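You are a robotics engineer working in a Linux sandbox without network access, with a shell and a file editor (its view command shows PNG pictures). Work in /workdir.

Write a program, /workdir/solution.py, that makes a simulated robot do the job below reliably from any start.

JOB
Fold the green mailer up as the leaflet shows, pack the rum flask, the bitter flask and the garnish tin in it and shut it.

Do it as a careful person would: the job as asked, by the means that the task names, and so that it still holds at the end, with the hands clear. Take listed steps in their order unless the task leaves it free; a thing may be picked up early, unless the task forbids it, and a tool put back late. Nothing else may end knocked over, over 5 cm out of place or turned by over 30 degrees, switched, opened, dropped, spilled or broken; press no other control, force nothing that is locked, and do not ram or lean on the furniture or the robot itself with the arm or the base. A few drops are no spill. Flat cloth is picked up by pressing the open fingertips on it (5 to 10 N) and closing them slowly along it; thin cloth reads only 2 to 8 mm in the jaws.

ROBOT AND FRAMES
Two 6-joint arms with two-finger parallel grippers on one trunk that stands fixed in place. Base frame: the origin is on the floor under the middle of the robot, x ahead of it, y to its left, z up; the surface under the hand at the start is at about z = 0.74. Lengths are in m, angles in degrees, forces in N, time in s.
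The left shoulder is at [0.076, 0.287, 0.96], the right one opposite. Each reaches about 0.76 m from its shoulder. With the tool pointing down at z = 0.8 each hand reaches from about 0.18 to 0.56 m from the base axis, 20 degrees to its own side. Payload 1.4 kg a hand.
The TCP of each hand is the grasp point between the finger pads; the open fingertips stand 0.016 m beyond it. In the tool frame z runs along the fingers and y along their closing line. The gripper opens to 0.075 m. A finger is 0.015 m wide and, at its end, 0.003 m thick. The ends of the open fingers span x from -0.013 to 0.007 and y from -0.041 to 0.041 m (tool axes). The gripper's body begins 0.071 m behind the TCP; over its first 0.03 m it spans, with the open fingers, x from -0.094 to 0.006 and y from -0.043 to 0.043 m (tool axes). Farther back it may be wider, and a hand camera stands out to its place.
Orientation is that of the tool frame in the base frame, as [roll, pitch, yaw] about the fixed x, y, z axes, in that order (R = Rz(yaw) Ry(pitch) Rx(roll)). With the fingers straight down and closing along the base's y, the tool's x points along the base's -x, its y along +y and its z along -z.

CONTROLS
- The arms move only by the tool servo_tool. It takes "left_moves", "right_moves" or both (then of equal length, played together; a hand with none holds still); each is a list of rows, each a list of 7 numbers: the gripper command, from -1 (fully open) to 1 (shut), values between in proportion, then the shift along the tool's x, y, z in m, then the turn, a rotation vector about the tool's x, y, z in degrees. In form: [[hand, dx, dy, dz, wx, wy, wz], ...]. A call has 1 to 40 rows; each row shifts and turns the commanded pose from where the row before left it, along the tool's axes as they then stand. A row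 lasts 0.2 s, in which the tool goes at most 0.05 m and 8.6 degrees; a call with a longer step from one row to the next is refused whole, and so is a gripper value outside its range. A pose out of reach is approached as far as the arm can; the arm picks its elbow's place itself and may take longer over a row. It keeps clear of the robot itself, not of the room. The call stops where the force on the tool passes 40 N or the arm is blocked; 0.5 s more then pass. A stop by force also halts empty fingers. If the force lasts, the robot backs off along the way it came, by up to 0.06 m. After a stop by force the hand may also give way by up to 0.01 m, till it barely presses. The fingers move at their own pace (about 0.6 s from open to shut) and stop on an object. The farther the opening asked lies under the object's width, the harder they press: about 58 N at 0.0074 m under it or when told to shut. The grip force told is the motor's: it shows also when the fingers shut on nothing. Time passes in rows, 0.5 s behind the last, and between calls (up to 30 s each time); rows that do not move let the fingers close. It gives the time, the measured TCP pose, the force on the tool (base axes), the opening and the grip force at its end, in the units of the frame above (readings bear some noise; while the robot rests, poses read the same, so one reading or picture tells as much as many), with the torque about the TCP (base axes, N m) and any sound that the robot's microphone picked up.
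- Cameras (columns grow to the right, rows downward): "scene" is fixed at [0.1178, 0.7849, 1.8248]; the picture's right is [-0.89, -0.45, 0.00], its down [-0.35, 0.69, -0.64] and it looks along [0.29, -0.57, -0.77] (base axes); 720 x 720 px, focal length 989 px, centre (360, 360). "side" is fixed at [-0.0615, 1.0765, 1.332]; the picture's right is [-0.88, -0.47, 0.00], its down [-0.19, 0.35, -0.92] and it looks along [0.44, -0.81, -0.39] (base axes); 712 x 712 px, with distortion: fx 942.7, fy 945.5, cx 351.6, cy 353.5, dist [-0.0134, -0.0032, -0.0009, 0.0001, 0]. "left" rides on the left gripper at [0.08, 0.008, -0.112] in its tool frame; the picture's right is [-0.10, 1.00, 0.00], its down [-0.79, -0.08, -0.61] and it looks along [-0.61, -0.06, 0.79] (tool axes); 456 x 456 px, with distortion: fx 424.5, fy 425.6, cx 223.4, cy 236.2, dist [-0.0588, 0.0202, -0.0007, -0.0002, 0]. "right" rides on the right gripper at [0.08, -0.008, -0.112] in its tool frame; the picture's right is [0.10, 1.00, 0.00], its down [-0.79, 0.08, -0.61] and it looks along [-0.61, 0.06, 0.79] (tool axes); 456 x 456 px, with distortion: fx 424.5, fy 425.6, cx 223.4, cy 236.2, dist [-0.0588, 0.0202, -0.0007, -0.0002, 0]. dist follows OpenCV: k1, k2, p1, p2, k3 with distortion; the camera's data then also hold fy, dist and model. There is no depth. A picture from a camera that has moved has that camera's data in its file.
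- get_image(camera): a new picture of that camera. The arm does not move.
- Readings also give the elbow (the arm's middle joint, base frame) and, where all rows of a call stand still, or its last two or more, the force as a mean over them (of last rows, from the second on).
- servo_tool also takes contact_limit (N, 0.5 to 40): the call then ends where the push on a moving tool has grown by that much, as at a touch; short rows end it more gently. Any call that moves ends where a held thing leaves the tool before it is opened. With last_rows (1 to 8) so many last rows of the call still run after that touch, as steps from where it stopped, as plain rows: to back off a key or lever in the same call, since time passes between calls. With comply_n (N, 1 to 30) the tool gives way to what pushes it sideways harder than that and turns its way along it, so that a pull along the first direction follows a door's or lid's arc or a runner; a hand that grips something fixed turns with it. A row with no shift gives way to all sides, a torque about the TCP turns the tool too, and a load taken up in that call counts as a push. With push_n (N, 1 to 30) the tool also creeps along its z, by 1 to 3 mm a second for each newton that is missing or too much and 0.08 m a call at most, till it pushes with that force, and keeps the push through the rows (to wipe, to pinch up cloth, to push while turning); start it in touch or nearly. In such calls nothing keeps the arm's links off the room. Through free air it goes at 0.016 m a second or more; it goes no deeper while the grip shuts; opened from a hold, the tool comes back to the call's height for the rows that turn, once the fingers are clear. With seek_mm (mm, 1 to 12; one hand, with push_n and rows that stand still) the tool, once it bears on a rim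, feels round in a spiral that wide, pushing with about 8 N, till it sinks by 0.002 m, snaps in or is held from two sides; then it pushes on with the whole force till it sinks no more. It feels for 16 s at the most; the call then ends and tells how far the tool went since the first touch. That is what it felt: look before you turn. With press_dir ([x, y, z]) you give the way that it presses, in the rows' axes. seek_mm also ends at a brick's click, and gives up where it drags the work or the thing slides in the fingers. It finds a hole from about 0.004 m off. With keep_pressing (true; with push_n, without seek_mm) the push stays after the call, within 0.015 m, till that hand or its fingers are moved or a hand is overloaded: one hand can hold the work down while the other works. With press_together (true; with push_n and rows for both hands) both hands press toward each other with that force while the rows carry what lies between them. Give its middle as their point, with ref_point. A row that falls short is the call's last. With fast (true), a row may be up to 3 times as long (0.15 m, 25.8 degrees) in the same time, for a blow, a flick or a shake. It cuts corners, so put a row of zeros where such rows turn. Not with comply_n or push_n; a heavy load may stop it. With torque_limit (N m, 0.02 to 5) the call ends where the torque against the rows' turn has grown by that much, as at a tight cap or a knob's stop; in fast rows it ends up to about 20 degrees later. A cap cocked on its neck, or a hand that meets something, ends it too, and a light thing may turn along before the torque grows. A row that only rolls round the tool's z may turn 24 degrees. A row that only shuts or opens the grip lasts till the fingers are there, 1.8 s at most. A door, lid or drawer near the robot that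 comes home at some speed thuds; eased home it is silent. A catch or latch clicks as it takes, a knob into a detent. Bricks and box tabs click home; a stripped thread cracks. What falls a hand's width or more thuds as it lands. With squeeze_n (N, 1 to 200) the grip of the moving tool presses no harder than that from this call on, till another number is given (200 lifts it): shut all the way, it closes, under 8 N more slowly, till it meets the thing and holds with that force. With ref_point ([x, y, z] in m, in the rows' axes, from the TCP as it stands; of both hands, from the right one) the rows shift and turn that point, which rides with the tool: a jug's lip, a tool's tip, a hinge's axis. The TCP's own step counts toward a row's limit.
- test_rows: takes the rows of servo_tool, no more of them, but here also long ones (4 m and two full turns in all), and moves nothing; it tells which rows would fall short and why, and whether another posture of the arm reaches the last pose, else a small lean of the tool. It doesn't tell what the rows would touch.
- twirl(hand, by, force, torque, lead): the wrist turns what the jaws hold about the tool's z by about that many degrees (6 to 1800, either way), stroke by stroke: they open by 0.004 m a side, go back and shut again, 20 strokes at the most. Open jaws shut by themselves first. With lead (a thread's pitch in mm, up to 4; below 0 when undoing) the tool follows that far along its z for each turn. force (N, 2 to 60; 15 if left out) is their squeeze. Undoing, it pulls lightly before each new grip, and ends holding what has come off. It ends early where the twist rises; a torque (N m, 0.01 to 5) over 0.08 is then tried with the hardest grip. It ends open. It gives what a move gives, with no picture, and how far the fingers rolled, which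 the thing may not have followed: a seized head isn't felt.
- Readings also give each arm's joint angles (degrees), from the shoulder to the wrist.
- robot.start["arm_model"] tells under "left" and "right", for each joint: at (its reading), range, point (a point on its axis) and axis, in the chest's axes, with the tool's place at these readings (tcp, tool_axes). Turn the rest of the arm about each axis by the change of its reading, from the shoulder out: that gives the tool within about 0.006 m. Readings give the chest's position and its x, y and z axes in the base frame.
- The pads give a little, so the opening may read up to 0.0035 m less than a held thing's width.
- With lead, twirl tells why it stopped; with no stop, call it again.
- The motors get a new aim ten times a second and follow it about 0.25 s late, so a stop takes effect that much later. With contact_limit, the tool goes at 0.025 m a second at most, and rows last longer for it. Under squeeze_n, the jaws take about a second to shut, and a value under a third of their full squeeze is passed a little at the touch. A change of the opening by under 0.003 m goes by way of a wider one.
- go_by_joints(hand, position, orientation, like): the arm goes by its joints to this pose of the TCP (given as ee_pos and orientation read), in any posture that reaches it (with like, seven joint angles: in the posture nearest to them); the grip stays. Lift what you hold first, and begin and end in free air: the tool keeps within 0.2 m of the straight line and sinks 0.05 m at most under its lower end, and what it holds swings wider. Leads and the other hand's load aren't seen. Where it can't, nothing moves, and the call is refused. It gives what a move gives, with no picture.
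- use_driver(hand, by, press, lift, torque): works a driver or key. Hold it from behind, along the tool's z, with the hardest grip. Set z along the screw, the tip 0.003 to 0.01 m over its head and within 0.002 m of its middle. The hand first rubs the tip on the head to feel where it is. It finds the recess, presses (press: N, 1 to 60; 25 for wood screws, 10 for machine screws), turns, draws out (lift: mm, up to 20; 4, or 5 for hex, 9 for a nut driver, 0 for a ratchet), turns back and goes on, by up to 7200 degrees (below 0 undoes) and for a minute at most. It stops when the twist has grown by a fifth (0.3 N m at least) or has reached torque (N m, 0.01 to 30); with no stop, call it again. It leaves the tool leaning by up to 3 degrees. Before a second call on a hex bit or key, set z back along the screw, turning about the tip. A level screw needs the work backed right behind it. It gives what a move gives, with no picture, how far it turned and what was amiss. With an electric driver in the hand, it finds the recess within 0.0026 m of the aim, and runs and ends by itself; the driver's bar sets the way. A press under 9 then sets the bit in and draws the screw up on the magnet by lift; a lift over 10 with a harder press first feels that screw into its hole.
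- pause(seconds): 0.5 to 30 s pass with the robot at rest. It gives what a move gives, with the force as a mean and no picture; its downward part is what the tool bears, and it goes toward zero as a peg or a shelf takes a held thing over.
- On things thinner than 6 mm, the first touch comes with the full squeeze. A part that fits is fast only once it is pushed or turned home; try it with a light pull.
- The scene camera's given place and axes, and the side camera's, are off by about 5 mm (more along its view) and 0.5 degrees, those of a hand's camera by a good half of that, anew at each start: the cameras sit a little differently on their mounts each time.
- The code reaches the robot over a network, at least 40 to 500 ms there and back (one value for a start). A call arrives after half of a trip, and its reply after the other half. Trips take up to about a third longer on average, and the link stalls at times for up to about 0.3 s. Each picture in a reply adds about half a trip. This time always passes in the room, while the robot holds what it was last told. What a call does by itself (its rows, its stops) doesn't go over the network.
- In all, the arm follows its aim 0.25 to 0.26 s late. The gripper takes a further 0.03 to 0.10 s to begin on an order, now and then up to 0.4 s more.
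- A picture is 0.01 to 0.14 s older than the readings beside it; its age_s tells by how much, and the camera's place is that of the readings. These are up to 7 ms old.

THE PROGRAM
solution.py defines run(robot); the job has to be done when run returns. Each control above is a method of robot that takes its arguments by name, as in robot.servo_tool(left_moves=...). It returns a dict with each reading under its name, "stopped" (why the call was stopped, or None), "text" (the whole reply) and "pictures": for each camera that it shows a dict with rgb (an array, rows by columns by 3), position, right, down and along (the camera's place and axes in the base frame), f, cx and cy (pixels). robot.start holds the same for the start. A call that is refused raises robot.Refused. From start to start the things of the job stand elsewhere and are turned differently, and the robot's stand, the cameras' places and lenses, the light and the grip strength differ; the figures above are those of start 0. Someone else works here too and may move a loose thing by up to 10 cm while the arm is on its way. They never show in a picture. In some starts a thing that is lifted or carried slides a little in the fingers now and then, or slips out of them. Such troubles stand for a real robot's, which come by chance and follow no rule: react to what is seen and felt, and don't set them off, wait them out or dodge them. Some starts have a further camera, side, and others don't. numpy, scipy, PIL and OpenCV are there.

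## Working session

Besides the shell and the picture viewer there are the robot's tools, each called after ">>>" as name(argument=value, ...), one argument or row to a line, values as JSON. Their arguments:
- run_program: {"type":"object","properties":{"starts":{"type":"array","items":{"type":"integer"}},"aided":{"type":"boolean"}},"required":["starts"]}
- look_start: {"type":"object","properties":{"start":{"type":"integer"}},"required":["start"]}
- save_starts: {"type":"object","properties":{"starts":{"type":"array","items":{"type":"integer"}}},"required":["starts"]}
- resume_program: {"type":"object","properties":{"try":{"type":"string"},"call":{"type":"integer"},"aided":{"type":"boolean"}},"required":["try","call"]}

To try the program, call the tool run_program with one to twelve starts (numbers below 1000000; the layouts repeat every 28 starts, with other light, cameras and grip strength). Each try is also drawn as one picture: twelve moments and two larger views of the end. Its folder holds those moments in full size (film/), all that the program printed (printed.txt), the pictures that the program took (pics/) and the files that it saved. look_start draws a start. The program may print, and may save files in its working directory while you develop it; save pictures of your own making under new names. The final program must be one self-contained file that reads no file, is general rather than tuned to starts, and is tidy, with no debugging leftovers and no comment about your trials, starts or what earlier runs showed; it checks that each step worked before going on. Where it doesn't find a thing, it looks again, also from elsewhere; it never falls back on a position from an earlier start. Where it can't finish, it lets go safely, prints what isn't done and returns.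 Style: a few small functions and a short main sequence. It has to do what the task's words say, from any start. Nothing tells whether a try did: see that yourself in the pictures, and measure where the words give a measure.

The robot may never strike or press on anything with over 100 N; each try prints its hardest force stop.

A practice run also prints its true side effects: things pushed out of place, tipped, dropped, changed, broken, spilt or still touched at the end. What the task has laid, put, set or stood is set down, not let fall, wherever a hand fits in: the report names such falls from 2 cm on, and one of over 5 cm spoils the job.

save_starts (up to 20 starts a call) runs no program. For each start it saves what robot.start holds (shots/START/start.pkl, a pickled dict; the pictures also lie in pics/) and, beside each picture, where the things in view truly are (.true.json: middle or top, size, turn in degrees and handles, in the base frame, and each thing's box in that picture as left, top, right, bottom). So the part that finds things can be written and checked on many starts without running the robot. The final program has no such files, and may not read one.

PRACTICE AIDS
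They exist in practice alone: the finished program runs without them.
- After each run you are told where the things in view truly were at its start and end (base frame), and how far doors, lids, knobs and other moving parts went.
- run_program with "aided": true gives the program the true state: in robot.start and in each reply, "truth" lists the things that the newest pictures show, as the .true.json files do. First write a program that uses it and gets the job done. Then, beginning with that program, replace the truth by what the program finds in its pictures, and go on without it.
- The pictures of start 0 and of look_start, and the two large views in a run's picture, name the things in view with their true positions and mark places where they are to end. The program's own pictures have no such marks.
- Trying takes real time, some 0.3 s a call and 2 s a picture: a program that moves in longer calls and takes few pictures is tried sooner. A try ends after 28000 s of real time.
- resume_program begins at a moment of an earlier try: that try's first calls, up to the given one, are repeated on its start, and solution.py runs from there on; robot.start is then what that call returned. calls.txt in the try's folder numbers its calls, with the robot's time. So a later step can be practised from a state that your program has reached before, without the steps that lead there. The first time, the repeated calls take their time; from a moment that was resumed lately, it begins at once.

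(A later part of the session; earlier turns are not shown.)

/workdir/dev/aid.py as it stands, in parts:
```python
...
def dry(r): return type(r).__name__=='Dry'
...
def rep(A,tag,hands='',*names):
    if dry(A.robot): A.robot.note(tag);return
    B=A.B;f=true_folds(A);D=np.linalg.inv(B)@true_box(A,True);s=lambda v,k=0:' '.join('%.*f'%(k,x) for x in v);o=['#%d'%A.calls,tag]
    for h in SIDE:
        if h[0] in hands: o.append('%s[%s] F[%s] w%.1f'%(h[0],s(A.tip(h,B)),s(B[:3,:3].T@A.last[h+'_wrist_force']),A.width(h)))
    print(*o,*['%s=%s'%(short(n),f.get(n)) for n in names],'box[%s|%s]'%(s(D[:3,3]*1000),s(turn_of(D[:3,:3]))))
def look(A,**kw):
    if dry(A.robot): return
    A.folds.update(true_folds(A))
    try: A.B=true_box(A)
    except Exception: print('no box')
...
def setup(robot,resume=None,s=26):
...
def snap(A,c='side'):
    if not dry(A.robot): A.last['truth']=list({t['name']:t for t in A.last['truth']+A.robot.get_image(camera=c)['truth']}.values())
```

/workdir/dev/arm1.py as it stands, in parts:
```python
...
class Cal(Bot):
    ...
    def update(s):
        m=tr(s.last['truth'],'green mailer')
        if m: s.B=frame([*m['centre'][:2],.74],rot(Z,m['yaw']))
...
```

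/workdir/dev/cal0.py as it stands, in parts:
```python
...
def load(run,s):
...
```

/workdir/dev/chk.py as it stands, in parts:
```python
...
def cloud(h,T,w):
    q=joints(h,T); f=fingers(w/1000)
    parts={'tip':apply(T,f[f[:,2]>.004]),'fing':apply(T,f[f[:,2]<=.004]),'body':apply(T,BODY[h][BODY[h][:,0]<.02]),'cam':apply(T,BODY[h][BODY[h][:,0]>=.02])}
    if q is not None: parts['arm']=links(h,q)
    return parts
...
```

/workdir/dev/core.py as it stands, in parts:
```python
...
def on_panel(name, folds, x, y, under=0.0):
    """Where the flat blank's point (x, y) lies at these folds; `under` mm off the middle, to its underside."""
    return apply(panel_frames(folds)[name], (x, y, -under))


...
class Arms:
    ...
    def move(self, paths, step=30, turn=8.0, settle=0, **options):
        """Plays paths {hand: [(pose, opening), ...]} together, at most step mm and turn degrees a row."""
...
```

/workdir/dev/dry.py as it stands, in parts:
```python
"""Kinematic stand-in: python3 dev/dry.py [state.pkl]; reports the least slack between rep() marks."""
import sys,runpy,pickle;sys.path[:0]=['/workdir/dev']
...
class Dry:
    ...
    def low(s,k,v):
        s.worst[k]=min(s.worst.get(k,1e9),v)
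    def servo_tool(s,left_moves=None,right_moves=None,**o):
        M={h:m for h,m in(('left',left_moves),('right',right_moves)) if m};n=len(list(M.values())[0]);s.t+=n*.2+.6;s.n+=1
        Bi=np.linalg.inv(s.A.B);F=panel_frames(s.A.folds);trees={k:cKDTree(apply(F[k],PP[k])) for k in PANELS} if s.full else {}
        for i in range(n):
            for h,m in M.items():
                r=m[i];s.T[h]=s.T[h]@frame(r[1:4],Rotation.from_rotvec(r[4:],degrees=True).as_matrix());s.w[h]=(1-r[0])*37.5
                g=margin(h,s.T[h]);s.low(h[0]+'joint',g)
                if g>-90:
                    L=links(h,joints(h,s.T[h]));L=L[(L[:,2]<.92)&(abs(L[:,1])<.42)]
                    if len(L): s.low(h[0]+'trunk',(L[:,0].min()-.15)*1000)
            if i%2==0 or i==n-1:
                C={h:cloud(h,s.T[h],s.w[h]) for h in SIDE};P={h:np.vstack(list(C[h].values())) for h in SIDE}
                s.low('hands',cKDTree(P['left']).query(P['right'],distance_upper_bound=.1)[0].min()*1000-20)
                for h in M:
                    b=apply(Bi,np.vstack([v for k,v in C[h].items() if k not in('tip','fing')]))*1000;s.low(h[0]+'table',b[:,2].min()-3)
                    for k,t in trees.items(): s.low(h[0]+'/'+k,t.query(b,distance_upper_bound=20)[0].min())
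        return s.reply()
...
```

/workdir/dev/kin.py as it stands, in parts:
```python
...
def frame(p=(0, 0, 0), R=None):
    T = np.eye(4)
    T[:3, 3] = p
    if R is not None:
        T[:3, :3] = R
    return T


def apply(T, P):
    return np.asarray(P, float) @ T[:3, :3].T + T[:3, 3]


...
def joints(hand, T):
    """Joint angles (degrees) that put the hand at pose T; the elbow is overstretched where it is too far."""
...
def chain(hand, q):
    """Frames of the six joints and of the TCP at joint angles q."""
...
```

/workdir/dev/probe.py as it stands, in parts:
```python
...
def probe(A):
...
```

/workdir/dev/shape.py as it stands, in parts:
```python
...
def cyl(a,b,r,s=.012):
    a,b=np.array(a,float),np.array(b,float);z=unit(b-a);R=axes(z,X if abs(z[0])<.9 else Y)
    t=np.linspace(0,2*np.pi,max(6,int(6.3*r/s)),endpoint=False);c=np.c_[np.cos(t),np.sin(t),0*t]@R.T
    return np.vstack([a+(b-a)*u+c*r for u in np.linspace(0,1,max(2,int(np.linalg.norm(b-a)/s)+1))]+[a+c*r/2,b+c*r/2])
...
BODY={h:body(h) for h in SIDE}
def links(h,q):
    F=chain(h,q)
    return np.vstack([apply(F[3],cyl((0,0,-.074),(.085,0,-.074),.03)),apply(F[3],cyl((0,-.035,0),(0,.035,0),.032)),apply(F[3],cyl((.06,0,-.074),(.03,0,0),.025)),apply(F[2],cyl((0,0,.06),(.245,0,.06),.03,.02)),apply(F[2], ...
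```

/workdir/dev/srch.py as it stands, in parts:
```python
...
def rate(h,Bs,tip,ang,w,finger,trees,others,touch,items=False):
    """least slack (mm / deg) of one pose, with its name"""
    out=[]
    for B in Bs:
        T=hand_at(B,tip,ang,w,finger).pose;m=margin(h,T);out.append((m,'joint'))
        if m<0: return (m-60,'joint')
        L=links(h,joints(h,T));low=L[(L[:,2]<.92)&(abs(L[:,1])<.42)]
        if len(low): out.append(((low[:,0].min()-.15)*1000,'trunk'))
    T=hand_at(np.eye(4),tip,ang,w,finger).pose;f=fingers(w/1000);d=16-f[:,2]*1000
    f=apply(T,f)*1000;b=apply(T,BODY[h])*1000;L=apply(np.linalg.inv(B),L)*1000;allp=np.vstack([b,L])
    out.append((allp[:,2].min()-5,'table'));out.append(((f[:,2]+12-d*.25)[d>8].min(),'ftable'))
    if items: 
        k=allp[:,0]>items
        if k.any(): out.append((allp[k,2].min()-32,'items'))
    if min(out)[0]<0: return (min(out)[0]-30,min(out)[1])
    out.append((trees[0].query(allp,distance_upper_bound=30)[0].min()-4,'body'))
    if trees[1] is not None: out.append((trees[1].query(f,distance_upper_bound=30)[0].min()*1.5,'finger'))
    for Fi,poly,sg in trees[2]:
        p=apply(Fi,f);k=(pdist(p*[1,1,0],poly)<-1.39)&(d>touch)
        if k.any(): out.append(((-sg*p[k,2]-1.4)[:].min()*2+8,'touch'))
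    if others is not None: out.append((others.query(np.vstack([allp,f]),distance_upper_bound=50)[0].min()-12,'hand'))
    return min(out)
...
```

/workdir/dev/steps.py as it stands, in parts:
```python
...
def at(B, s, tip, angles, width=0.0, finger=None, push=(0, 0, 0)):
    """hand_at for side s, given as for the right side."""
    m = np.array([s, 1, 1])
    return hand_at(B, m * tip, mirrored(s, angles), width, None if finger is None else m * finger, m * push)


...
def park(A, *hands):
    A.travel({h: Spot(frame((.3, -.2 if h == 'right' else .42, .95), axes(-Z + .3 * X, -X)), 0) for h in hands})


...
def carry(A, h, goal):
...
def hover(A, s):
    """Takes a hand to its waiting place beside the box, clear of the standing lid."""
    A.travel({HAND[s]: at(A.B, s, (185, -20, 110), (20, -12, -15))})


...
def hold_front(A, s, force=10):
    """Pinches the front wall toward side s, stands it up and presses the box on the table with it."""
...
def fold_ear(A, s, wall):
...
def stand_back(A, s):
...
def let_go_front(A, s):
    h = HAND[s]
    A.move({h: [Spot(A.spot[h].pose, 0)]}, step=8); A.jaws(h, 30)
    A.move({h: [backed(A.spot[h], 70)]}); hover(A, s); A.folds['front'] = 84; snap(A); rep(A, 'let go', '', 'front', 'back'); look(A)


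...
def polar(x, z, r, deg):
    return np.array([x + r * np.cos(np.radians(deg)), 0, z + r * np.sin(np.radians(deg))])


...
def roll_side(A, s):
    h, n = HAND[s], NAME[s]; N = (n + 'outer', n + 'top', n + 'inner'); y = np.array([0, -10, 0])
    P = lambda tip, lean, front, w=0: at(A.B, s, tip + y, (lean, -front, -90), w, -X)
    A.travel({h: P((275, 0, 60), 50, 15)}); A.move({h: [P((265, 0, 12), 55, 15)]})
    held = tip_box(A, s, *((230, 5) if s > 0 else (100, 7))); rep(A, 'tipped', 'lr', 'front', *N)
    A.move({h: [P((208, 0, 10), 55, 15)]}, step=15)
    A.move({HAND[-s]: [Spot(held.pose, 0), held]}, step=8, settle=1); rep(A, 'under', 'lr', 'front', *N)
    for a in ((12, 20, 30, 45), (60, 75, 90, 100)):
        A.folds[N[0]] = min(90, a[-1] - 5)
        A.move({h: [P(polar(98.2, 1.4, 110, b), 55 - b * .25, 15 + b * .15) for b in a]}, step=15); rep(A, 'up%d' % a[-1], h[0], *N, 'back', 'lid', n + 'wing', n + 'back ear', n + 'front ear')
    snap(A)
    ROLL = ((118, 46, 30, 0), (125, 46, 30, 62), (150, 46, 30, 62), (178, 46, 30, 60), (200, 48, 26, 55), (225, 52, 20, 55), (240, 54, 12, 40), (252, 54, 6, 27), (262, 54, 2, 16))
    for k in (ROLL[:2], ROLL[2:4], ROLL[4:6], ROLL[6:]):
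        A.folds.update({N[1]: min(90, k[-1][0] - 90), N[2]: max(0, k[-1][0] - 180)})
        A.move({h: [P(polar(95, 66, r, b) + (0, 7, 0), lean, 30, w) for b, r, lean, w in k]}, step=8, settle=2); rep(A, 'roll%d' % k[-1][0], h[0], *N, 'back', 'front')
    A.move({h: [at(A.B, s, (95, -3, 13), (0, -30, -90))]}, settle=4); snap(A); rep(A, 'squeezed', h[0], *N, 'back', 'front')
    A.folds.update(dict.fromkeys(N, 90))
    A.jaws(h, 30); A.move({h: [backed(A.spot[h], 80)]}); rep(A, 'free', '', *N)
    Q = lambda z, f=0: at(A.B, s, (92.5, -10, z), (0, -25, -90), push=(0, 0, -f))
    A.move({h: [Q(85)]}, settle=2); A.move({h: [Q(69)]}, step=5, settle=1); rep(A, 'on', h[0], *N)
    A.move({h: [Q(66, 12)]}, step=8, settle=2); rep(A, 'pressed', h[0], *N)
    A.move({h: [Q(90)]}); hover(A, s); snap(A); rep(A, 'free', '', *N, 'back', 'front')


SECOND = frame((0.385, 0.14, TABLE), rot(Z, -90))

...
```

View /workdir/pics/m.png

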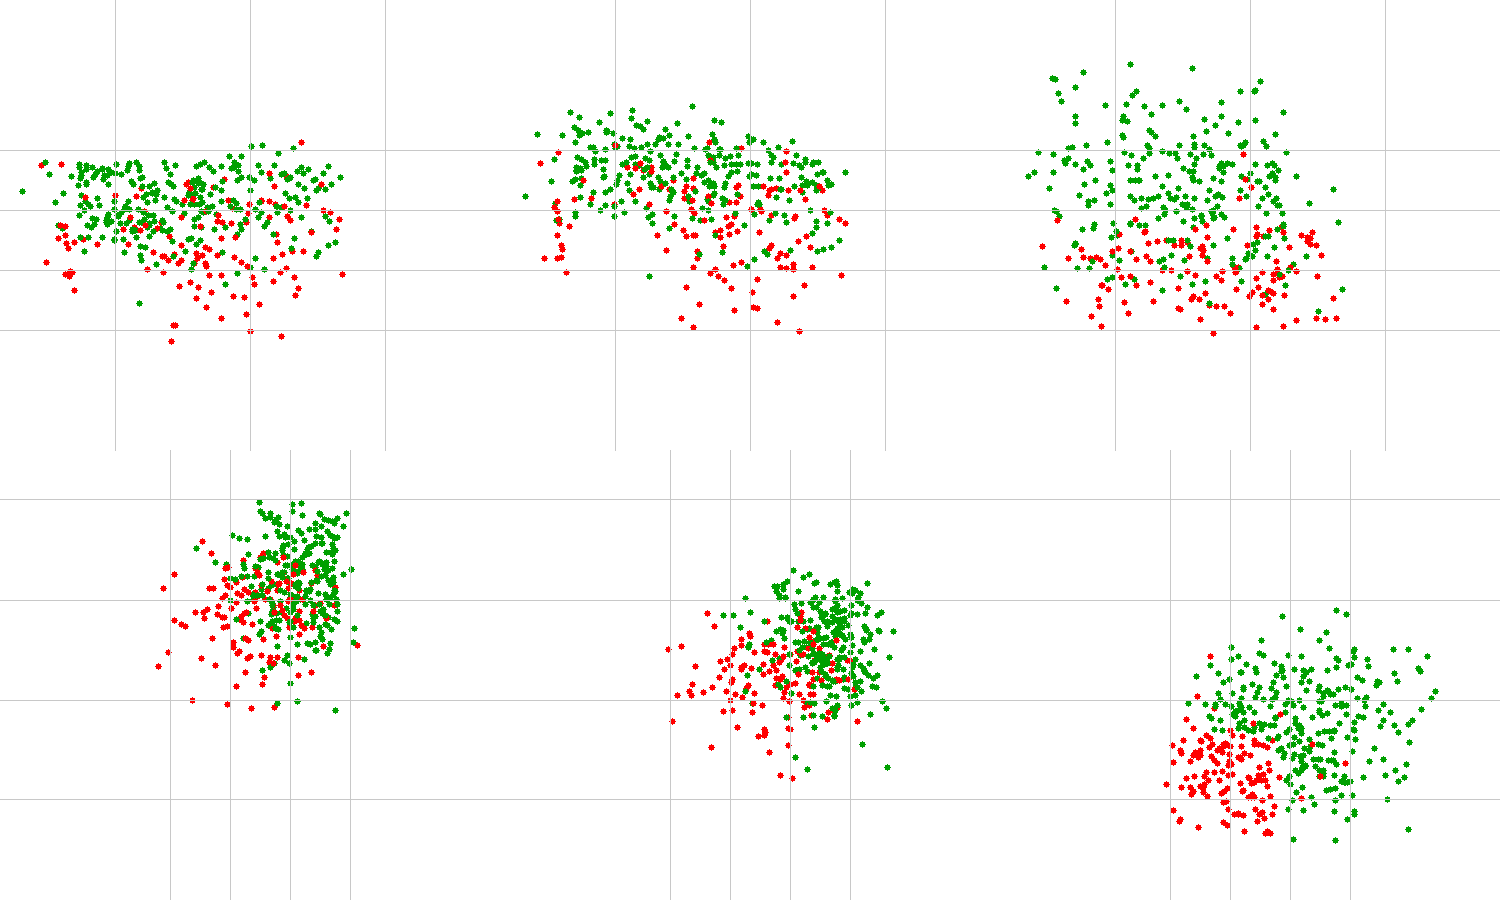

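```bash
cd /workdir; cat > dev/t.py <<'E'
import sys;sys.path[:0]=['/workdir/dev']
from srch import *
import pickle,re,collections
D=pickle.load(open('/workdir/runs/044_start26/probe.pkl','rb'))
bad=np.array(['body' in d[2] for d in D]);C=[cloud(h,T,75) for h,T,t in D]
P=[np.vstack(list(c.values())) for c in C];P=[p[p[:,0]<.25] for p in P]
best=[]
for x0 in np.arange(.12,.2,.005):
  for z0 in np.arange(.8,.92,.005):
    g=np.array([((p[:,0]<x0)&(p[:,2]<z0)).any() for p in P]);best.append(((g!=bad).sum(),(bad&~g).sum(),round(x0,3),round(z0,3)))
best.sort();print(best[:10]);_,_,x0,z0=best[0]
for (h,T,t),p,b,c in zip(D,P,bad,C):
    g=((p[:,0]<x0)&(p[:,2]<z0)).any()
    if g!=b:
        F=chain(h,joints(h,T));print(b,apply(T,(.08,-.008,-.112)).round(3),F[4][:3,3].round(3),joints(h,T).round(),re.findall(r'short by ([\d.]+) m',t),'another' in t)
E
python3 dev/t.py
```

```text
[(np.int64(7), np.int64(5), np.float64(0.16), np.float64(0.85)), (np.int64(8), np.int64(8), np.float64(0.155), np.float64(0.85)), (np.int64(10), np.int64(5), np.float64(0.155), np.float64(0.855)), (np.int64(12), np.int64(3), np.float64(0.165), np.float64(0.85)), (np.int64(12), np.int64(5), np.float64(0.16), np.float64(0.855)), (np.int64(13), np.int64(12), np.float64(0.16), np.float64(0.845)), (np.int64(14), np.int64(5), np.float64(0.155), np.float64(0.86)), (np.int64(15), np.int64(1), np.float64(0.17), np.float64(0.85)), (np.int64(15), np.int64(9), np.float64(0.165), np.float64(0.845)), (np.int64(16), np.int64(3), np.float64(0.155), np.float64(0.865))]
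False [ 0.17  -0.133  0.868] [ 0.24  -0.167  0.979] [ 36.  -2. 152.  -0. 106.  49.] [] False
True [ 0.137 -0.33   0.892] [ 0.16  -0.457  0.932] [-58.   7. 156.  13.  51.  13.] ['0.009'] False
True [0.186 0.069 0.86 ] [ 0.252 -0.019  0.939] [ 56.  27. 129. -15. 105.  84.] ['0.005'] False
True [ 0.134 -0.314  0.943] [ 0.167 -0.185  0.966] [ 47. -10. 160.  24. 138. -13.] ['0.023'] False
True [ 0.192 -0.429  0.823] [ 0.187 -0.4    0.955] [-38.  -8. 162.  12.  32. -82.] ['0.035'] True
True [ 0.114 -0.27   0.88 ] [ 0.136 -0.14   0.912] [ 65.  14. 156.  18. 152.  16.] ['0.018'] False
False [ 0.191 -0.148  0.85 ] [ 0.197 -0.032  0.919] [ 63.  26. 134.  -1. 147.   2.] [] False
```

```bash
cd /workdir; python3 - <<'E'
s=open('dev/chk.py').read()
s+='''
def trunk(P):
    return 1000*min(np.maximum(P[:,0]-.163,P[:,2]-.853).min(),np.maximum(np.hypot(P[:,0]-.06,abs(P[:,1])-.3)-.07,P[:,2]-.97).min())
'''
open('dev/chk.py','w').write(s)
s=open('dev/dry.py').read()
a=s.index("                if g>-90:");b=s.index("            if i%2==0")
s=s[:a]+"                s.low(h[0]+'trunk',trunk(np.vstack([apply(s.T[h],BODY[h]),links(h,joints(h,s.T[h]))[:330]])))\n"+s[b:]
open('dev/dry.py','w').write(s)
s=open('dev/srch.py').read()
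s=s.replace("""L=links(h,joints(h,T));low=L[(L[:,2]<.92)&(abs(L[:,1])<.42)]
        if len(low): out.append(((low[:,0].min()-.15)*1000,'trunk'))""","""L=links(h,joints(h,T));out.append((trunk(np.vstack([apply(T,BODY[h]),L[:330]])),'trunk'))""")
open('dev/srch.py','w').write(s)
s=open('dev/steps.py').read()
s=s.replace("SECOND = frame((0.385, 0.14,","SECOND = frame((0.41, 0.16,")
s=s.replace("polar(98.2, 1.4, 110, b)","polar(98.2, 1.4, min(118, 108 + b / 5), b)")
a=s.index("    ROLL = (");b=s.index("    A.folds.update(dict.fromkeys(N, 90))")
s=s[:a]+'''    ROLL = ((114, 55, 30, 0), (122, 55, 30, 72), (150, 55, 30, 72), (178, 55, 30, 72), (200, 56, 26, 68), (225, 58, 18, 58), (240, 59, 10, 42), (250, 60, 5, 30))
    for k in (ROLL[:2], ROLL[2:4], ROLL[4:6], ROLL[6:]):
        A.folds.update({N[1]: min(90, k[-1][0] - 90), N[2]: max(0, k[-1][0] - 180)})
        A.move({h: [P(polar(95, 66, r, b) + (0, 7, 0), lean, 30, w) for b, r, lean, w in k]}, step=8, settle=2); rep(A, 'roll%d' % k[-1][0], h[0], *N, 'back', 'front')
    A.move({h: [at(A.B, s, (95, -3, 14), (0, -30, -90))]}, step=4, settle=4); snap(A); rep(A, 'squeezed', h[0], *N, 'back', 'front')
'''+s[b:]
open('dev/steps.py','w').write(s)
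import sys;sys.path[:0]=['dev']
from shape import *
print(len(links('left',np.array([0,20,90,0,90,0.]))),len(cyl((0,0,-.074),(.085,0,-.074),.03)),len(cyl((0,-.035,0),(0,.035,0),.032)),len(cyl((.06,0,-.074),(.03,0,0),.025)))
E
cat > solution.py <<'E'
import sys; sys.path[:0]=['/workdir/dev']
from steps import *
def run(robot):
    A=setup(robot,(42,193));look(A)
    let_go_front(A,-1);park(A,'left')
    hold_front(A,1,0)
    carry(A,'right',SECOND)
    A.move({'right':[at(A.B, 1, on_panel('front', {'front': 88}, 45, -56.5 - 40), (30, -2, 0), 0, push=(0, 0, -10))]},step=8,settle=1);rep(A,'held','r','front');look(A)
    hover(A,-1)
    fold_ear(A,-1,'back');fold_ear(A,-1,'front');stand_back(A,-1)
    roll_side(A,-1)
    let_go_front(A,1)
E
python3 dev/dry.py | awk 'NF>2'
```

```text
804 150 128 117
   5 let go 
  28 behind ljoint:3
  32 fold120 ljoint:4 l/left front ear:6 l/left wing:6
  36 fold178 l/left front ear:5
  44 rest l/left front ear:6 l/left wing:3
  58 fold178 l/front:2 l/left front ear:3
  66 rest l/front:7 l/left front ear:5
  74 pushed ljoint:2
  80 rest ljoint:3
  86 tipped ljoint:5
  99 roll178 l/left wing:1
 101 roll225 l/left wing:0 l/left outer:6 l/left top:6 l/left inner:7
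 102 roll250 l/left front ear:4 l/left outer:1 l/left top:1 l/left inner:2
 104 squeezed l/left front ear:5 l/left outer:1 l/left top:1 l/left inner:2
 107 free l/left front ear:7 l/left outer:3 l/left top:3 l/left inner:4
 121 let go 
```

```bash
cd /workdir; sed -i 's/polar(95, 66, r, b) + (0, 7, 0)/polar(95, 66, r, b) + (0, 2, 0)/; s/(95, -3, 14)/(95, -7, 14)/' dev/steps.py
cat > solution.py <<'E'
import sys; sys.path[:0]=['/workdir/dev']
from steps import *
def run(robot):
    A=setup(robot,(43,230));look(A)
    roll_side(A,-1)
    let_go_front(A,1);snap(A,'scene');snap(A,'left');snap(A,'right')
E
python3 dev/dry.py | awk 'NF>2'
```

```text
  18 roll178 l/left wing:1
  21 roll225 l/left wing:2 l/left outer:6 l/left top:6 l/left inner:7
  22 roll250 l/left front ear:2 l/left outer:1 l/left top:1 l/left inner:1
  24 squeezed l/left front ear:3 l/left outer:1 l/left top:1 l/left inner:2
  26 free l/left front ear:6 l/left outer:3 l/left top:3 l/left inner:4
  41 let go 
```

>>> resume_program(
  try="043_start26",
  call=230,
  aided=true,
)

```text
start 26: the program ran to its end; ended at 550 s after 31 calls; force stops 0; side effects: none; picture: runs/045_start26/film.png
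truly, at the start (base frame, m): green mailer middle [0.434, 0.072, 0.741], turned -97.0 degrees; rum flask middle [0.603, -0.36, 0.76], turned 101.0 degrees; green mailer inside top [0.437, 0.071, 0.743], turned -97.0 degrees; bitter flask middle [0.585, -0.27, 0.76], turned 97.0 degrees; garnish tin middle [0.567, -0.18, 0.759], turned 104.0 degrees; green mailer front wall middle [0.346, 0.082, 0.741], turned to 0.0 degrees (shut 90.0, open 0.0); green mailer right front ear middle [0.334, -0.038, 0.741], turned to -0.0 degrees (shut 90.0, open 0.0); green mailer left front ear middle [0.361, 0.201, 0.741], turned to -0.0 degrees (shut 90.0, open 0.0); green mailer right outer wall middle [0.419, -0.058, 0.741], turned to -0.0 degrees (shut 90.0, open 0.0); green mailer right wall top middle [0.415, -0.092, 0.741], turned to 0.0 degrees (shut 90.0, open 0.0); green mailer right inner wall middle [0.411, -0.126, 0.741], turned to 0.0 degrees (shut 90.0, open 0.0); green mailer left outer wall middle [0.448, 0.201, 0.741], turned to -0.0 degrees (shut 90.0, open 0.0); green mailer back wall middle [0.521, 0.062, 0.741], turned to -0.0 degrees (shut 90.0, open 0.0); green mailer right back ear middle [0.506, -0.057, 0.741], turned to 0.0 degrees (shut 90.0, open 0.0); green mailer left wall top middle [0.452, 0.235, 0.741], turned to 0.0 degrees (shut 90.0, open 0.0); green mailer left inner wall middle [0.456, 0.269, 0.741], turned to 0.0 degrees (shut 90.0, open 0.0)
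truly, at the end (base frame, m): green mailer middle [0.387, 0.141, 0.741], turned -88.0 degrees; rum flask middle [0.614, -0.35, 0.76], turned 89.0 degrees; green mailer inside top [0.391, 0.141, 0.743], turned -88.0 degrees; bitter flask middle [0.615, -0.258, 0.76], turned 85.0 degrees; garnish tin middle [0.616, -0.166, 0.759], turned 92.0 degrees; green mailer right wall top middle [0.391, 0.045, 0.805], turned to 80.6 degrees (shut 90.0, open 0.0); green mailer left lid wing middle [0.445, 0.253, 0.86], turned to 1.0 degrees (shut 90.0, open 0.0); green mailer left inner wall middle [0.381, 0.338, 0.753], turned to -0.7 degrees (shut 90.0, open 0.0); green mailer right lid wing middle [0.453, 0.032, 0.86], turned to -0.2 degrees (shut 90.0, open 0.0); green mailer left front ear middle [0.322, 0.258, 0.771], turned to -3.7 degrees (shut 90.0, open 0.0); green mailer left wall top middle [0.382, 0.305, 0.743], turned to 18.2 degrees (shut 90.0, open 0.0); green mailer right front ear middle [0.355, 0.044, 0.774], turned to 89.6 degrees (shut 90.0, open 0.0); green mailer right outer wall middle [0.391, 0.042, 0.773], turned to 89.6 degrees (shut 90.0, open 0.0); green mailer right inner wall middle [0.39, 0.049, 0.775], turned to 98.7 degrees (shut 90.0, open 0.0); green mailer left outer wall middle [0.383, 0.27, 0.742], turned to 0.1 degrees (shut 90.0, open 0.0); green mailer right back ear middle [0.424, 0.047, 0.773], turned to 89.5 degrees (shut 90.0, open 0.0)
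truly, parts that move: green mailer front wall turns from 90 (shut) to 0 (open) degrees: 0 at the start, 0 to 87.1 on the way, 83.1 at the end; green mailer right front ear turns from 90 (shut) to 0 (open) degrees: -0 at the start, -0 to 89.7 on the way, 89.6 at the end; green mailer left front ear turns from 90 (shut) to 0 (open) degrees: -0 at the start, -19.2 to 0.1 on the way, -3.7 at the end; green mailer right outer wall turns from 90 (shut) to 0 (open) degrees: -0 at the start, -0 to 89.6 on the way, 89.6 at the end; green mailer right wall top turns from 90 (shut) to 0 (open) degrees: 0 at the start, 0 to 80.6 on the way, 80.6 at the end; green mailer right inner wall turns from 90 (shut) to 0 (open) degrees: 0 at the start, 0 to 98.8 on the way, 98.7 at the end; green mailer left outer wall turns from 90 (shut) to 0 (open) degrees: -0 at the start, -0.1 to 3.2 on the way, 0.1 at the end; green mailer back wall turns from 90 (shut) to 0 (open) degrees: -0 at the start, -0 to 87.2 on the way, 87.1 at the end
resume left [ 0.1 -0.2 -0. ]
resume right [ 5.6 12.6 11. ]
#234 tipped l[-265 -11 13] F[2 -3 1] w0.0 r[47 -55 49] F[-3 3 -3] w2.6 fr=86.9 louter=0.5 ltop=0.7 linner=0.4 box[-0 1 12|-0 7 0]
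#236 under l[-209 -9 8] F[-2 1 -2] w0.0 r[42 -55 40] F[2 -2 10] w2.6 fr=86.9 louter=3.2 ltop=12.5 linner=11.3 box[-1 3 0|1 0 0]
#237 up45 l[-181 -11 84] F[-3 2 -2] w0.0 louter=-0.1 ltop=18.2 linner=-0.8 bk=None lid=None lwing=1.0 lbkE=None lfrE=-3.7 box[-1 3 0|1 0 0]
#238 up100 l[-78 -12 117] F[-2 3 0] w0.0 louter=None ltop=None linner=None bk=87.1 lid=0.5 lwing=1.0 lbkE=94.7 lfrE=-3.7 box[-0 3 -0|0 0 -0]
#240 roll122 l[-98 -0 97] F[1 -2 1] w72.5 louter=0.0 ltop=None linner=None bk=None fr=86.8 box[-0 3 -0|0 -0 0]
#241 roll178 l[-71 1 53] F[0 1 2] w72.5 louter=0.0 ltop=None linner=None bk=87.1 fr=86.8 box[-1 3 -1|-0 -0 0]
#242 roll225 l[-81 -3 17] F[-1 1 -0] w58.5 louter=0.0 ltop=18.2 linner=None bk=87.1 fr=86.8 box[-1 3 -0|-0 0 0]
#243 roll250 l[-89 -7 9] F[1 1 -0] w30.2 louter=0.0 ltop=18.2 linner=-0.8 bk=None fr=86.8 box[-1 3 -0|0 0 0]
#245 squeezed l[-94 -7 14] F[-0 -0 0] w0.0 louter=0.0 ltop=18.2 linner=-0.8 bk=None fr=86.8 box[-1 3 -0|0 0 0]
#247 free louter=0.0 ltop=None linner=None box[-1 3 -0|-0 0 0]
#249 on l[-94 -10 69] F[1 -1 1] w0.3 louter=0.0 ltop=18.2 linner=None box[-1 3 -0|0 0 0]
#250 pressed l[-96 -25 58] F[-0 0 1] w0.3 louter=0.0 ltop=18.2 linner=None box[-1 3 -0|0 0 0]
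#253 free louter=None ltop=18.2 linner=-0.7 bk=87.1 fr=86.7 box[-1 3 -0|0 0 0]
#258 let go fr=None bk=None box[-1 3 0|-1 0 0]
```

```bash
cd /workdir; cat > solution.py <<'E'
import sys; sys.path[:0]=['/workdir/dev']
from steps import *
def run(robot):
    A=setup(robot,(42,193));look(A)
    let_go_front(A,-1);park(A,'left')
    hold_front(A,1,0)
    carry(A,'right',SECOND)
    A.move({'right':[at(A.B, 1, on_panel('front', {'front': 88}, 45, -56.5 - 40), (30, -2, 0), 0, push=(0, 0, -10))]},step=8,settle=1);rep(A,'held','r','front');look(A)
    hover(A,-1)
    fold_ear(A,-1,'back');fold_ear(A,-1,'front');stand_back(A,-1)
    roll_side(A,-1)
    let_go_front(A,1);snap(A,'scene');snap(A,'left');snap(A,'right')
E
```

```text
(no output)
```

>>> resume_program(
  try="042_start26",
  call=193,
  aided=true,
)

```text
start 26: the program ran to its end; ended at 549 s after 68 calls; force stops 4, the hardest at 59 N; side effects: gift box right dust is still touched; gift box left inner is still touched; picture: runs/046_start26/film.png
truly, at the start (base frame, m): green mailer middle [0.434, 0.072, 0.741], turned -97.0 degrees; rum flask middle [0.603, -0.36, 0.76], turned 101.0 degrees; green mailer inside top [0.437, 0.071, 0.743], turned -97.0 degrees; bitter flask middle [0.585, -0.27, 0.76], turned 97.0 degrees; garnish tin middle [0.567, -0.18, 0.759], turned 104.0 degrees; green mailer front wall middle [0.346, 0.082, 0.741], turned to 0.0 degrees (shut 90.0, open 0.0); green mailer right front ear middle [0.334, -0.038, 0.741], turned to -0.0 degrees (shut 90.0, open 0.0); green mailer left front ear middle [0.361, 0.201, 0.741], turned to -0.0 degrees (shut 90.0, open 0.0); green mailer right outer wall middle [0.419, -0.058, 0.741], turned to -0.0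 degrees (shut 90.0, open 0.0); green mailer right wall top middle [0.415, -0.092, 0.741], turned to 0.0 degrees (shut 90.0, open 0.0); green mailer right inner wall middle [0.411, -0.126, 0.741], turned to 0.0 degrees (shut 90.0, open 0.0); green mailer left outer wall middle [0.448, 0.201, 0.741], turned to -0.0 degrees (shut 90.0, open 0.0); green mailer back wall middle [0.521, 0.062, 0.741], turned to -0.0 degrees (shut 90.0, open 0.0); green mailer right back ear middle [0.506, -0.057, 0.741], turned to 0.0 degrees (shut 90.0, open 0.0); green mailer left wall top middle [0.452, 0.235, 0.741], turned to 0.0 degrees (shut 90.0, open 0.0); green mailer left inner wall middle [0.456, 0.269, 0.741], turned to 0.0 degrees (shut 90.0, open 0.0)
truly, at the end (base frame, m): green mailer middle [0.275, 0.305, 0.756], turned -157.0 degrees; rum flask middle [0.614, -0.35, 0.76], turned 89.0 degrees; bitter flask middle [0.615, -0.258, 0.76], turned 85.0 degrees; garnish tin middle [0.616, -0.166, 0.759], turned 92.0 degrees; green mailer left wall top middle [0.384, 0.345, 0.853], turned to 10.2 degrees (shut 90.0, open 0.0); green mailer left inner wall middle [0.377, 0.338, 0.885], turned to 29.0 degrees (shut 90.0, open 0.0); green mailer left outer wall middle [0.372, 0.343, 0.82], turned to 47.4 degrees (shut 90.0, open 0.0); green mailer left front ear middle [0.334, 0.364, 0.824], turned to 87.2 degrees (shut 90.0, open 0.0); green mailer left back ear middle [0.361, 0.299, 0.816], turned to 94.0 degrees (shut 90.0, open 0.0); green mailer left lid wing middle [0.374, 0.241, 0.892], turned to 1.1 degrees (shut 90.0, open 0.0); green mailer front wall middle [0.241, 0.352, 0.791], turned to 83.0 degrees (shut 90.0, open 0.0); green mailer back wall middle [0.292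, 0.243, 0.779], turned to 82.9 degrees (shut 90.0, open 0.0); green mailer lid middle [0.279, 0.201, 0.852], turned to -15.8 degrees (shut 90.0, open 0.0); green mailer tuck flap middle [0.271, 0.152, 0.918], turned to -2.5 degrees (shut 90.0, open 0.0); green mailer right inner wall middle [0.187, 0.264, 0.754], turned to 98.3 degrees (shut 90.0, open 0.0); green mailer right wall top middle [0.175, 0.256, 0.781], turned to 81.0 degrees (shut 90.0, open 0.0)
truly, parts that move: green mailer front wall turns from 90 (shut) to 0 (open) degrees: 0 at the start, 0 to 91.3 on the way, 83 at the end; green mailer right front ear turns from 90 (shut) to 0 (open) degrees: -0 at the start, -0 to 89.7 on the way, 89.5 at the end; green mailer left front ear turns from 90 (shut) to 0 (open) degrees: -0 at the start, -1.4 to 160.2 on the way, 87.2 at the end; green mailer right outer wall turns from 90 (shut) to 0 (open) degrees: -0 at the start, -0 to 89.6 on the way, 89.6 at the end; green mailer right wall top turns from 90 (shut) to 0 (open) degrees: 0 at the start, 0 to 81 on the way, 81 at the end; green mailer right inner wall turns from 90 (shut) to 0 (open) degrees: 0 at the start, 0 to 98.8 on the way, 98.3 at the end; green mailer left outer wall turns from 90 (shut) to 0 (open) degrees: -0 at the start, -0 to 90.8 on the way, 47.4 at the end; green mailer back wall turns from 90 (shut) to 0 (open) degrees: -0 at the start, -0 to 87.2 on the way, 82.9 at the end
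218 fold120 l[-82 -16 17] F[-0 -0 0] w0.2 lfrE=117.0 fr=87.1 box[-0 0 -0|1 0 -0]
#219 fold178 l[-57 -40 16] F[-2 5 0] w0.2 lfrE=160.2 fr=87.1 box[-1 -0 -0|-0 0 -0]
#223 rest lfrE=88.8 fr=87.2 box[-0 -0 -1|0 -0 0]
#226 pushed l[-101 70 128] F[1 -4 0] w0.2 bk=87.1 lid=1.0 box[-0 1 -0|0 0 -0]
#230 rest bk=87.1 lbkE=None lfrE=88.8 box[-0 0 -1|0 -0 0]
#234 tipped l[-266 -10 14] F[1 -2 1] w0.2 r[48 -55 48] F[-3 2 -0] w2.5 fr=86.6 louter=0.5 ltop=0.7 linner=0.4 box[0 0 12|-1 7 0]
#236 under l[-210 -10 9] F[-2 2 -1] w0.2 r[45 -57 39] F[2 -0 11] w2.5 fr=87.1 louter=10.6 ltop=5.8 linner=5.1 box[1 1 -0|0 0 0]
#237 up45 l[-185 -8 83] F[-5 3 -1] w0.2 louter=38.7 ltop=9.2 linner=8.4 bk=None lid=None lwing=1.5 lbkE=None lfrE=88.8 box[1 1 -0|0 0 0]
#238 up100 l[-82 -9 117] F[-4 5 -0] w0.2 louter=90.4 ltop=10.6 linner=9.1 bk=None lid=None lwing=1.5 lbkE=None lfrE=90.1 box[1 1 -0|0 0 -0]
#240 roll122 l[-100 1 97] F[-0 -3 0] w72.5 louter=68.4 ltop=7.0 linner=1.3 bk=None fr=87.1 box[1 1 -0|1 0 0]
#241 roll178 l[-68 2 61] F[-6 -9 24] w72.5 louter=90.5 ltop=-1.3 linner=-7.7 bk=None fr=87.1 box[1 1 -0|0 0 -0]
STOP stopped in row 3 (left hand): the force on the tool passed its limit at 43 N (the readings are from after the stop); the commanded pose is now the measured one []
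#242 roll225 l[-68 4 62] F[-4 -8 15] w69.2 louter=90.5 ltop=-0.7 linner=-7.1 bk=None fr=87.1 box[1 1 -0|0 -0 -0]
STOP stopped in row 6 (left hand): the force on the tool passed its limit at 54 N (the readings are from after the stop); the commanded pose is now the measured one []
#243 roll250 l[-74 8 49] F[-6 -11 26] w45.7 louter=90.4 ltop=7.4 linner=4.7 bk=None fr=87.1 box[4 4 0|0 -0 -0]
STOP stopped in row 2 (left hand): the force on the tool passed its limit at 47 N (the readings are from after the stop); the commanded pose is now the measured one []
#245 squeezed l[-79 11 54] F[-5 -5 15] w34.1 louter=90.5 ltop=6.0 linner=-2.9 bk=None fr=87.0 box[5 5 0|0 -0 -0]
STOP stopped in row 3 (left hand): the force on the tool passed its limit at 59 N (the readings are from after the stop); the commanded pose is now the measured one []
#247 free louter=90.2 ltop=4.9 linner=-1.1 box[-23 -16 19|4 9 8]
#249 on l[-99 -8 71] F[-1 0 3] w33.4 louter=90.5 ltop=6.4 linner=-1.2 box[-8 3 10|0 6 3]
#250 pressed l[-97 -14 61] F[-3 1 5] w33.3 louter=90.4 ltop=7.4 linner=1.3 box[-4 1 5|0 3 4]
#253 free louter=17.2 ltop=16.2 linner=36.0 bk=None fr=91.3 box[-39 -1 52|15 22 -14]
#258 let go fr=83.0 bk=82.8 box[-149 -132 14|7 22 -66]
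```

```bash
cd /workdir; python3 - <<'E'
s=open('dev/steps.py').read()
s=s.replace("polar(98.2, 1.4, min(118, 108 + b / 5), b)","polar(98.2, 1.4, 108, b)")
a=s.index("    ROLL = (");b=s.index("    for k in (ROLL")
s=s[:a]+'''    ROLL = ((118, 44, 30, 0), (125, 44, 30, 62), (150, 46, 30, 66), (178, 52, 30, 70), (200, 58, 24, 69), (225, 62, 16, 55), (240, 61, 10, 42), (250, 60, 5, 30))
'''+s[b:]
open('dev/steps.py','w').write(s)
E
cat > solution.py <<'E'
import sys; sys.path[:0]=['/workdir/dev']
from steps import *
def run(robot):
    A=setup(robot,(46,230));look(A)
    roll_side(A,-1)
    let_go_front(A,1);snap(A,'scene');snap(A,'left');snap(A,'right')
E
```

```text
(no output)
```

>>> resume_program(
  try="046_start26",
  call=230,
  aided=true,
)

```text
start 26: the program ran to its end; ended at 552 s after 31 calls; force stops 0; side effects: none; picture: runs/047_start26/film.png
truly, at the start (base frame, m): green mailer middle [0.434, 0.072, 0.741], turned -97.0 degrees; rum flask middle [0.603, -0.36, 0.76], turned 101.0 degrees; green mailer inside top [0.437, 0.071, 0.743], turned -97.0 degrees; bitter flask middle [0.585, -0.27, 0.76], turned 97.0 degrees; garnish tin middle [0.567, -0.18, 0.759], turned 104.0 degrees; green mailer front wall middle [0.346, 0.082, 0.741], turned to 0.0 degrees (shut 90.0, open 0.0); green mailer right front ear middle [0.334, -0.038, 0.741], turned to -0.0 degrees (shut 90.0, open 0.0); green mailer left front ear middle [0.361, 0.201, 0.741], turned to -0.0 degrees (shut 90.0, open 0.0); green mailer right outer wall middle [0.419, -0.058, 0.741], turned to -0.0 degrees (shut 90.0, open 0.0); green mailer right wall top middle [0.415, -0.092, 0.741], turned to 0.0 degrees (shut 90.0, open 0.0); green mailer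 right inner wall middle [0.411, -0.126, 0.741], turned to 0.0 degrees (shut 90.0, open 0.0); green mailer left outer wall middle [0.448, 0.201, 0.741], turned to -0.0 degrees (shut 90.0, open 0.0); green mailer back wall middle [0.521, 0.062, 0.741], turned to -0.0 degrees (shut 90.0, open 0.0); green mailer right back ear middle [0.506, -0.057, 0.741], turned to 0.0 degrees (shut 90.0, open 0.0); green mailer left wall top middle [0.452, 0.235, 0.741], turned to 0.0 degrees (shut 90.0, open 0.0); green mailer left inner wall middle [0.456, 0.269, 0.741], turned to 0.0 degrees (shut 90.0, open 0.0)
truly, at the end (base frame, m): green mailer middle [0.41, 0.16, 0.741], turned -89.0 degrees; rum flask middle [0.614, -0.35, 0.76], turned 89.0 degrees; green mailer inside top [0.414, 0.16, 0.743], turned -89.0 degrees; bitter flask middle [0.615, -0.258, 0.76], turned 85.0 degrees; garnish tin middle [0.616, -0.166, 0.759], turned 92.0 degrees; green mailer right wall top middle [0.412, 0.065, 0.805], turned to 80.7 degrees (shut 90.0, open 0.0); green mailer left wall top middle [0.408, 0.255, 0.805], turned to 83.6 degrees (shut 90.0, open 0.0); green mailer left lid wing middle [0.469, 0.272, 0.86], turned to 1.0 degrees (shut 90.0, open 0.0); green mailer right lid wing middle [0.475, 0.051, 0.86], turned to -0.2 degrees (shut 90.0, open 0.0); green mailer right outer wall middle [0.412, 0.061, 0.773], turned to 89.6 degrees (shut 90.0, open 0.0); green mailer right front ear middle [0.379, 0.064, 0.773], turned to 89.5 degrees (shut 90.0, open 0.0); green mailer left outer wall middle [0.408, 0.258, 0.773], turned to 89.6 degrees (shut 90.0, open 0.0); green mailer left front ear middle [0.375, 0.254, 0.773], turned to 89.5 degrees (shut 90.0, open 0.0); green mailer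 right inner wall middle [0.412, 0.069, 0.775], turned to 98.5 degrees (shut 90.0, open 0.0); green mailer left inner wall middle [0.408, 0.251, 0.774], turned to 95.7 degrees (shut 90.0, open 0.0); green mailer right back ear middle [0.445, 0.066, 0.773], turned to 89.5 degrees (shut 90.0, open 0.0)
truly, parts that move: green mailer front wall turns from 90 (shut) to 0 (open) degrees: 0 at the start, 0 to 87.2 on the way, 87.1 at the end; green mailer right front ear turns from 90 (shut) to 0 (open) degrees: -0 at the start, -0 to 89.7 on the way, 89.5 at the end; green mailer left front ear turns from 90 (shut) to 0 (open) degrees: -0 at the start, -1.1 to 160.4 on the way, 89.5 at the end; green mailer right outer wall turns from 90 (shut) to 0 (open) degrees: -0 at the start, -0 to 89.6 on the way, 89.6 at the end; green mailer right wall top turns from 90 (shut) to 0 (open) degrees: 0 at the start, 0 to 80.7 on the way, 80.7 at the end; green mailer right inner wall turns from 90 (shut) to 0 (open) degrees: 0 at the start, 0 to 98.8 on the way, 98.5 at the end; green mailer left outer wall turns from 90 (shut) to 0 (open) degrees: -0 at the start, -0 to 90.4 on the way, 89.6 at the end; green mailer back wall turns from 90 (shut) to 0 (open) degrees: -0 at the start, -0 to 87.2 on the way, 86.9 at the end
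resume left [0.7 0.6 0.7]
resume right [ 6.3 11.9 10.9]
#234 tipped l[-265 -10 13] F[3 -2 1] w0.0 r[48 -54 49] F[-4 3 -0] w2.5 fr=86.3 louter=0.5 ltop=0.7 linner=0.4 box[0 1 12|-1 7 0]
#236 under l[-210 -9 11] F[1 -2 2] w0.0 r[44 -56 39] F[-2 2 9] w2.5 fr=87.0 louter=10.5 ltop=6.3 linner=5.7 box[0 2 -0|0 0 0]
#237 up45 l[-178 -7 77] F[-4 3 -2] w0.0 louter=40.4 ltop=9.3 linner=8.5 bk=None lid=None lwing=1.0 lbkE=None lfrE=88.9 box[-0 2 -0|0 0 0]
#238 up100 l[-84 -9 108] F[-4 4 -1] w0.0 louter=90.4 ltop=12.1 linner=10.3 bk=None lid=None lwing=1.0 lbkE=None lfrE=90.2 box[0 2 -0|0 0 0]
#240 roll125 l[-96 -0 92] F[-0 -2 3] w62.2 louter=90.4 ltop=27.1 linner=12.4 bk=None fr=87.0 box[0 2 -0|0 0 0]
#241 roll178 l[-73 1 55] F[-1 2 1] w70.5 louter=90.4 ltop=74.6 linner=10.5 bk=None fr=87.0 box[0 2 -0|0 -0 0]
#242 roll225 l[-76 -0 20] F[-1 1 2] w55.5 louter=90.4 ltop=98.7 linner=31.1 bk=None fr=87.0 box[0 2 -0|0 -0 0]
#243 roll250 l[-87 -1 13] F[-0 0 0] w30.0 louter=90.3 ltop=98.6 linner=58.8 bk=None fr=87.1 box[0 2 -0|0 0 0]
#245 squeezed l[-96 -3 16] F[-1 -1 -4] w8.7 louter=89.9 ltop=72.4 linner=107.8 bk=None fr=87.1 box[-1 1 -0|1 0 1]
#247 free louter=89.7 ltop=77.7 linner=101.5 box[-1 1 -0|0 -0 1]
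#249 on l[-93 -11 71] F[1 1 1] w0.1 louter=89.6 ltop=78.2 linner=101.0 box[-1 1 -0|0 -0 1]
  HEARD heard: click, click
#250 pressed l[-94 -15 65] F[-1 -2 12] w0.1 louter=89.6 ltop=83.6 linner=95.7 box[-1 1 -0|0 -0 1]
#253 free louter=89.6 ltop=83.6 linner=None bk=86.9 fr=87.1 box[-1 1 -0|0 0 1]
#258 let go fr=None bk=None box[-1 1 -0|-0 -0 0]
```

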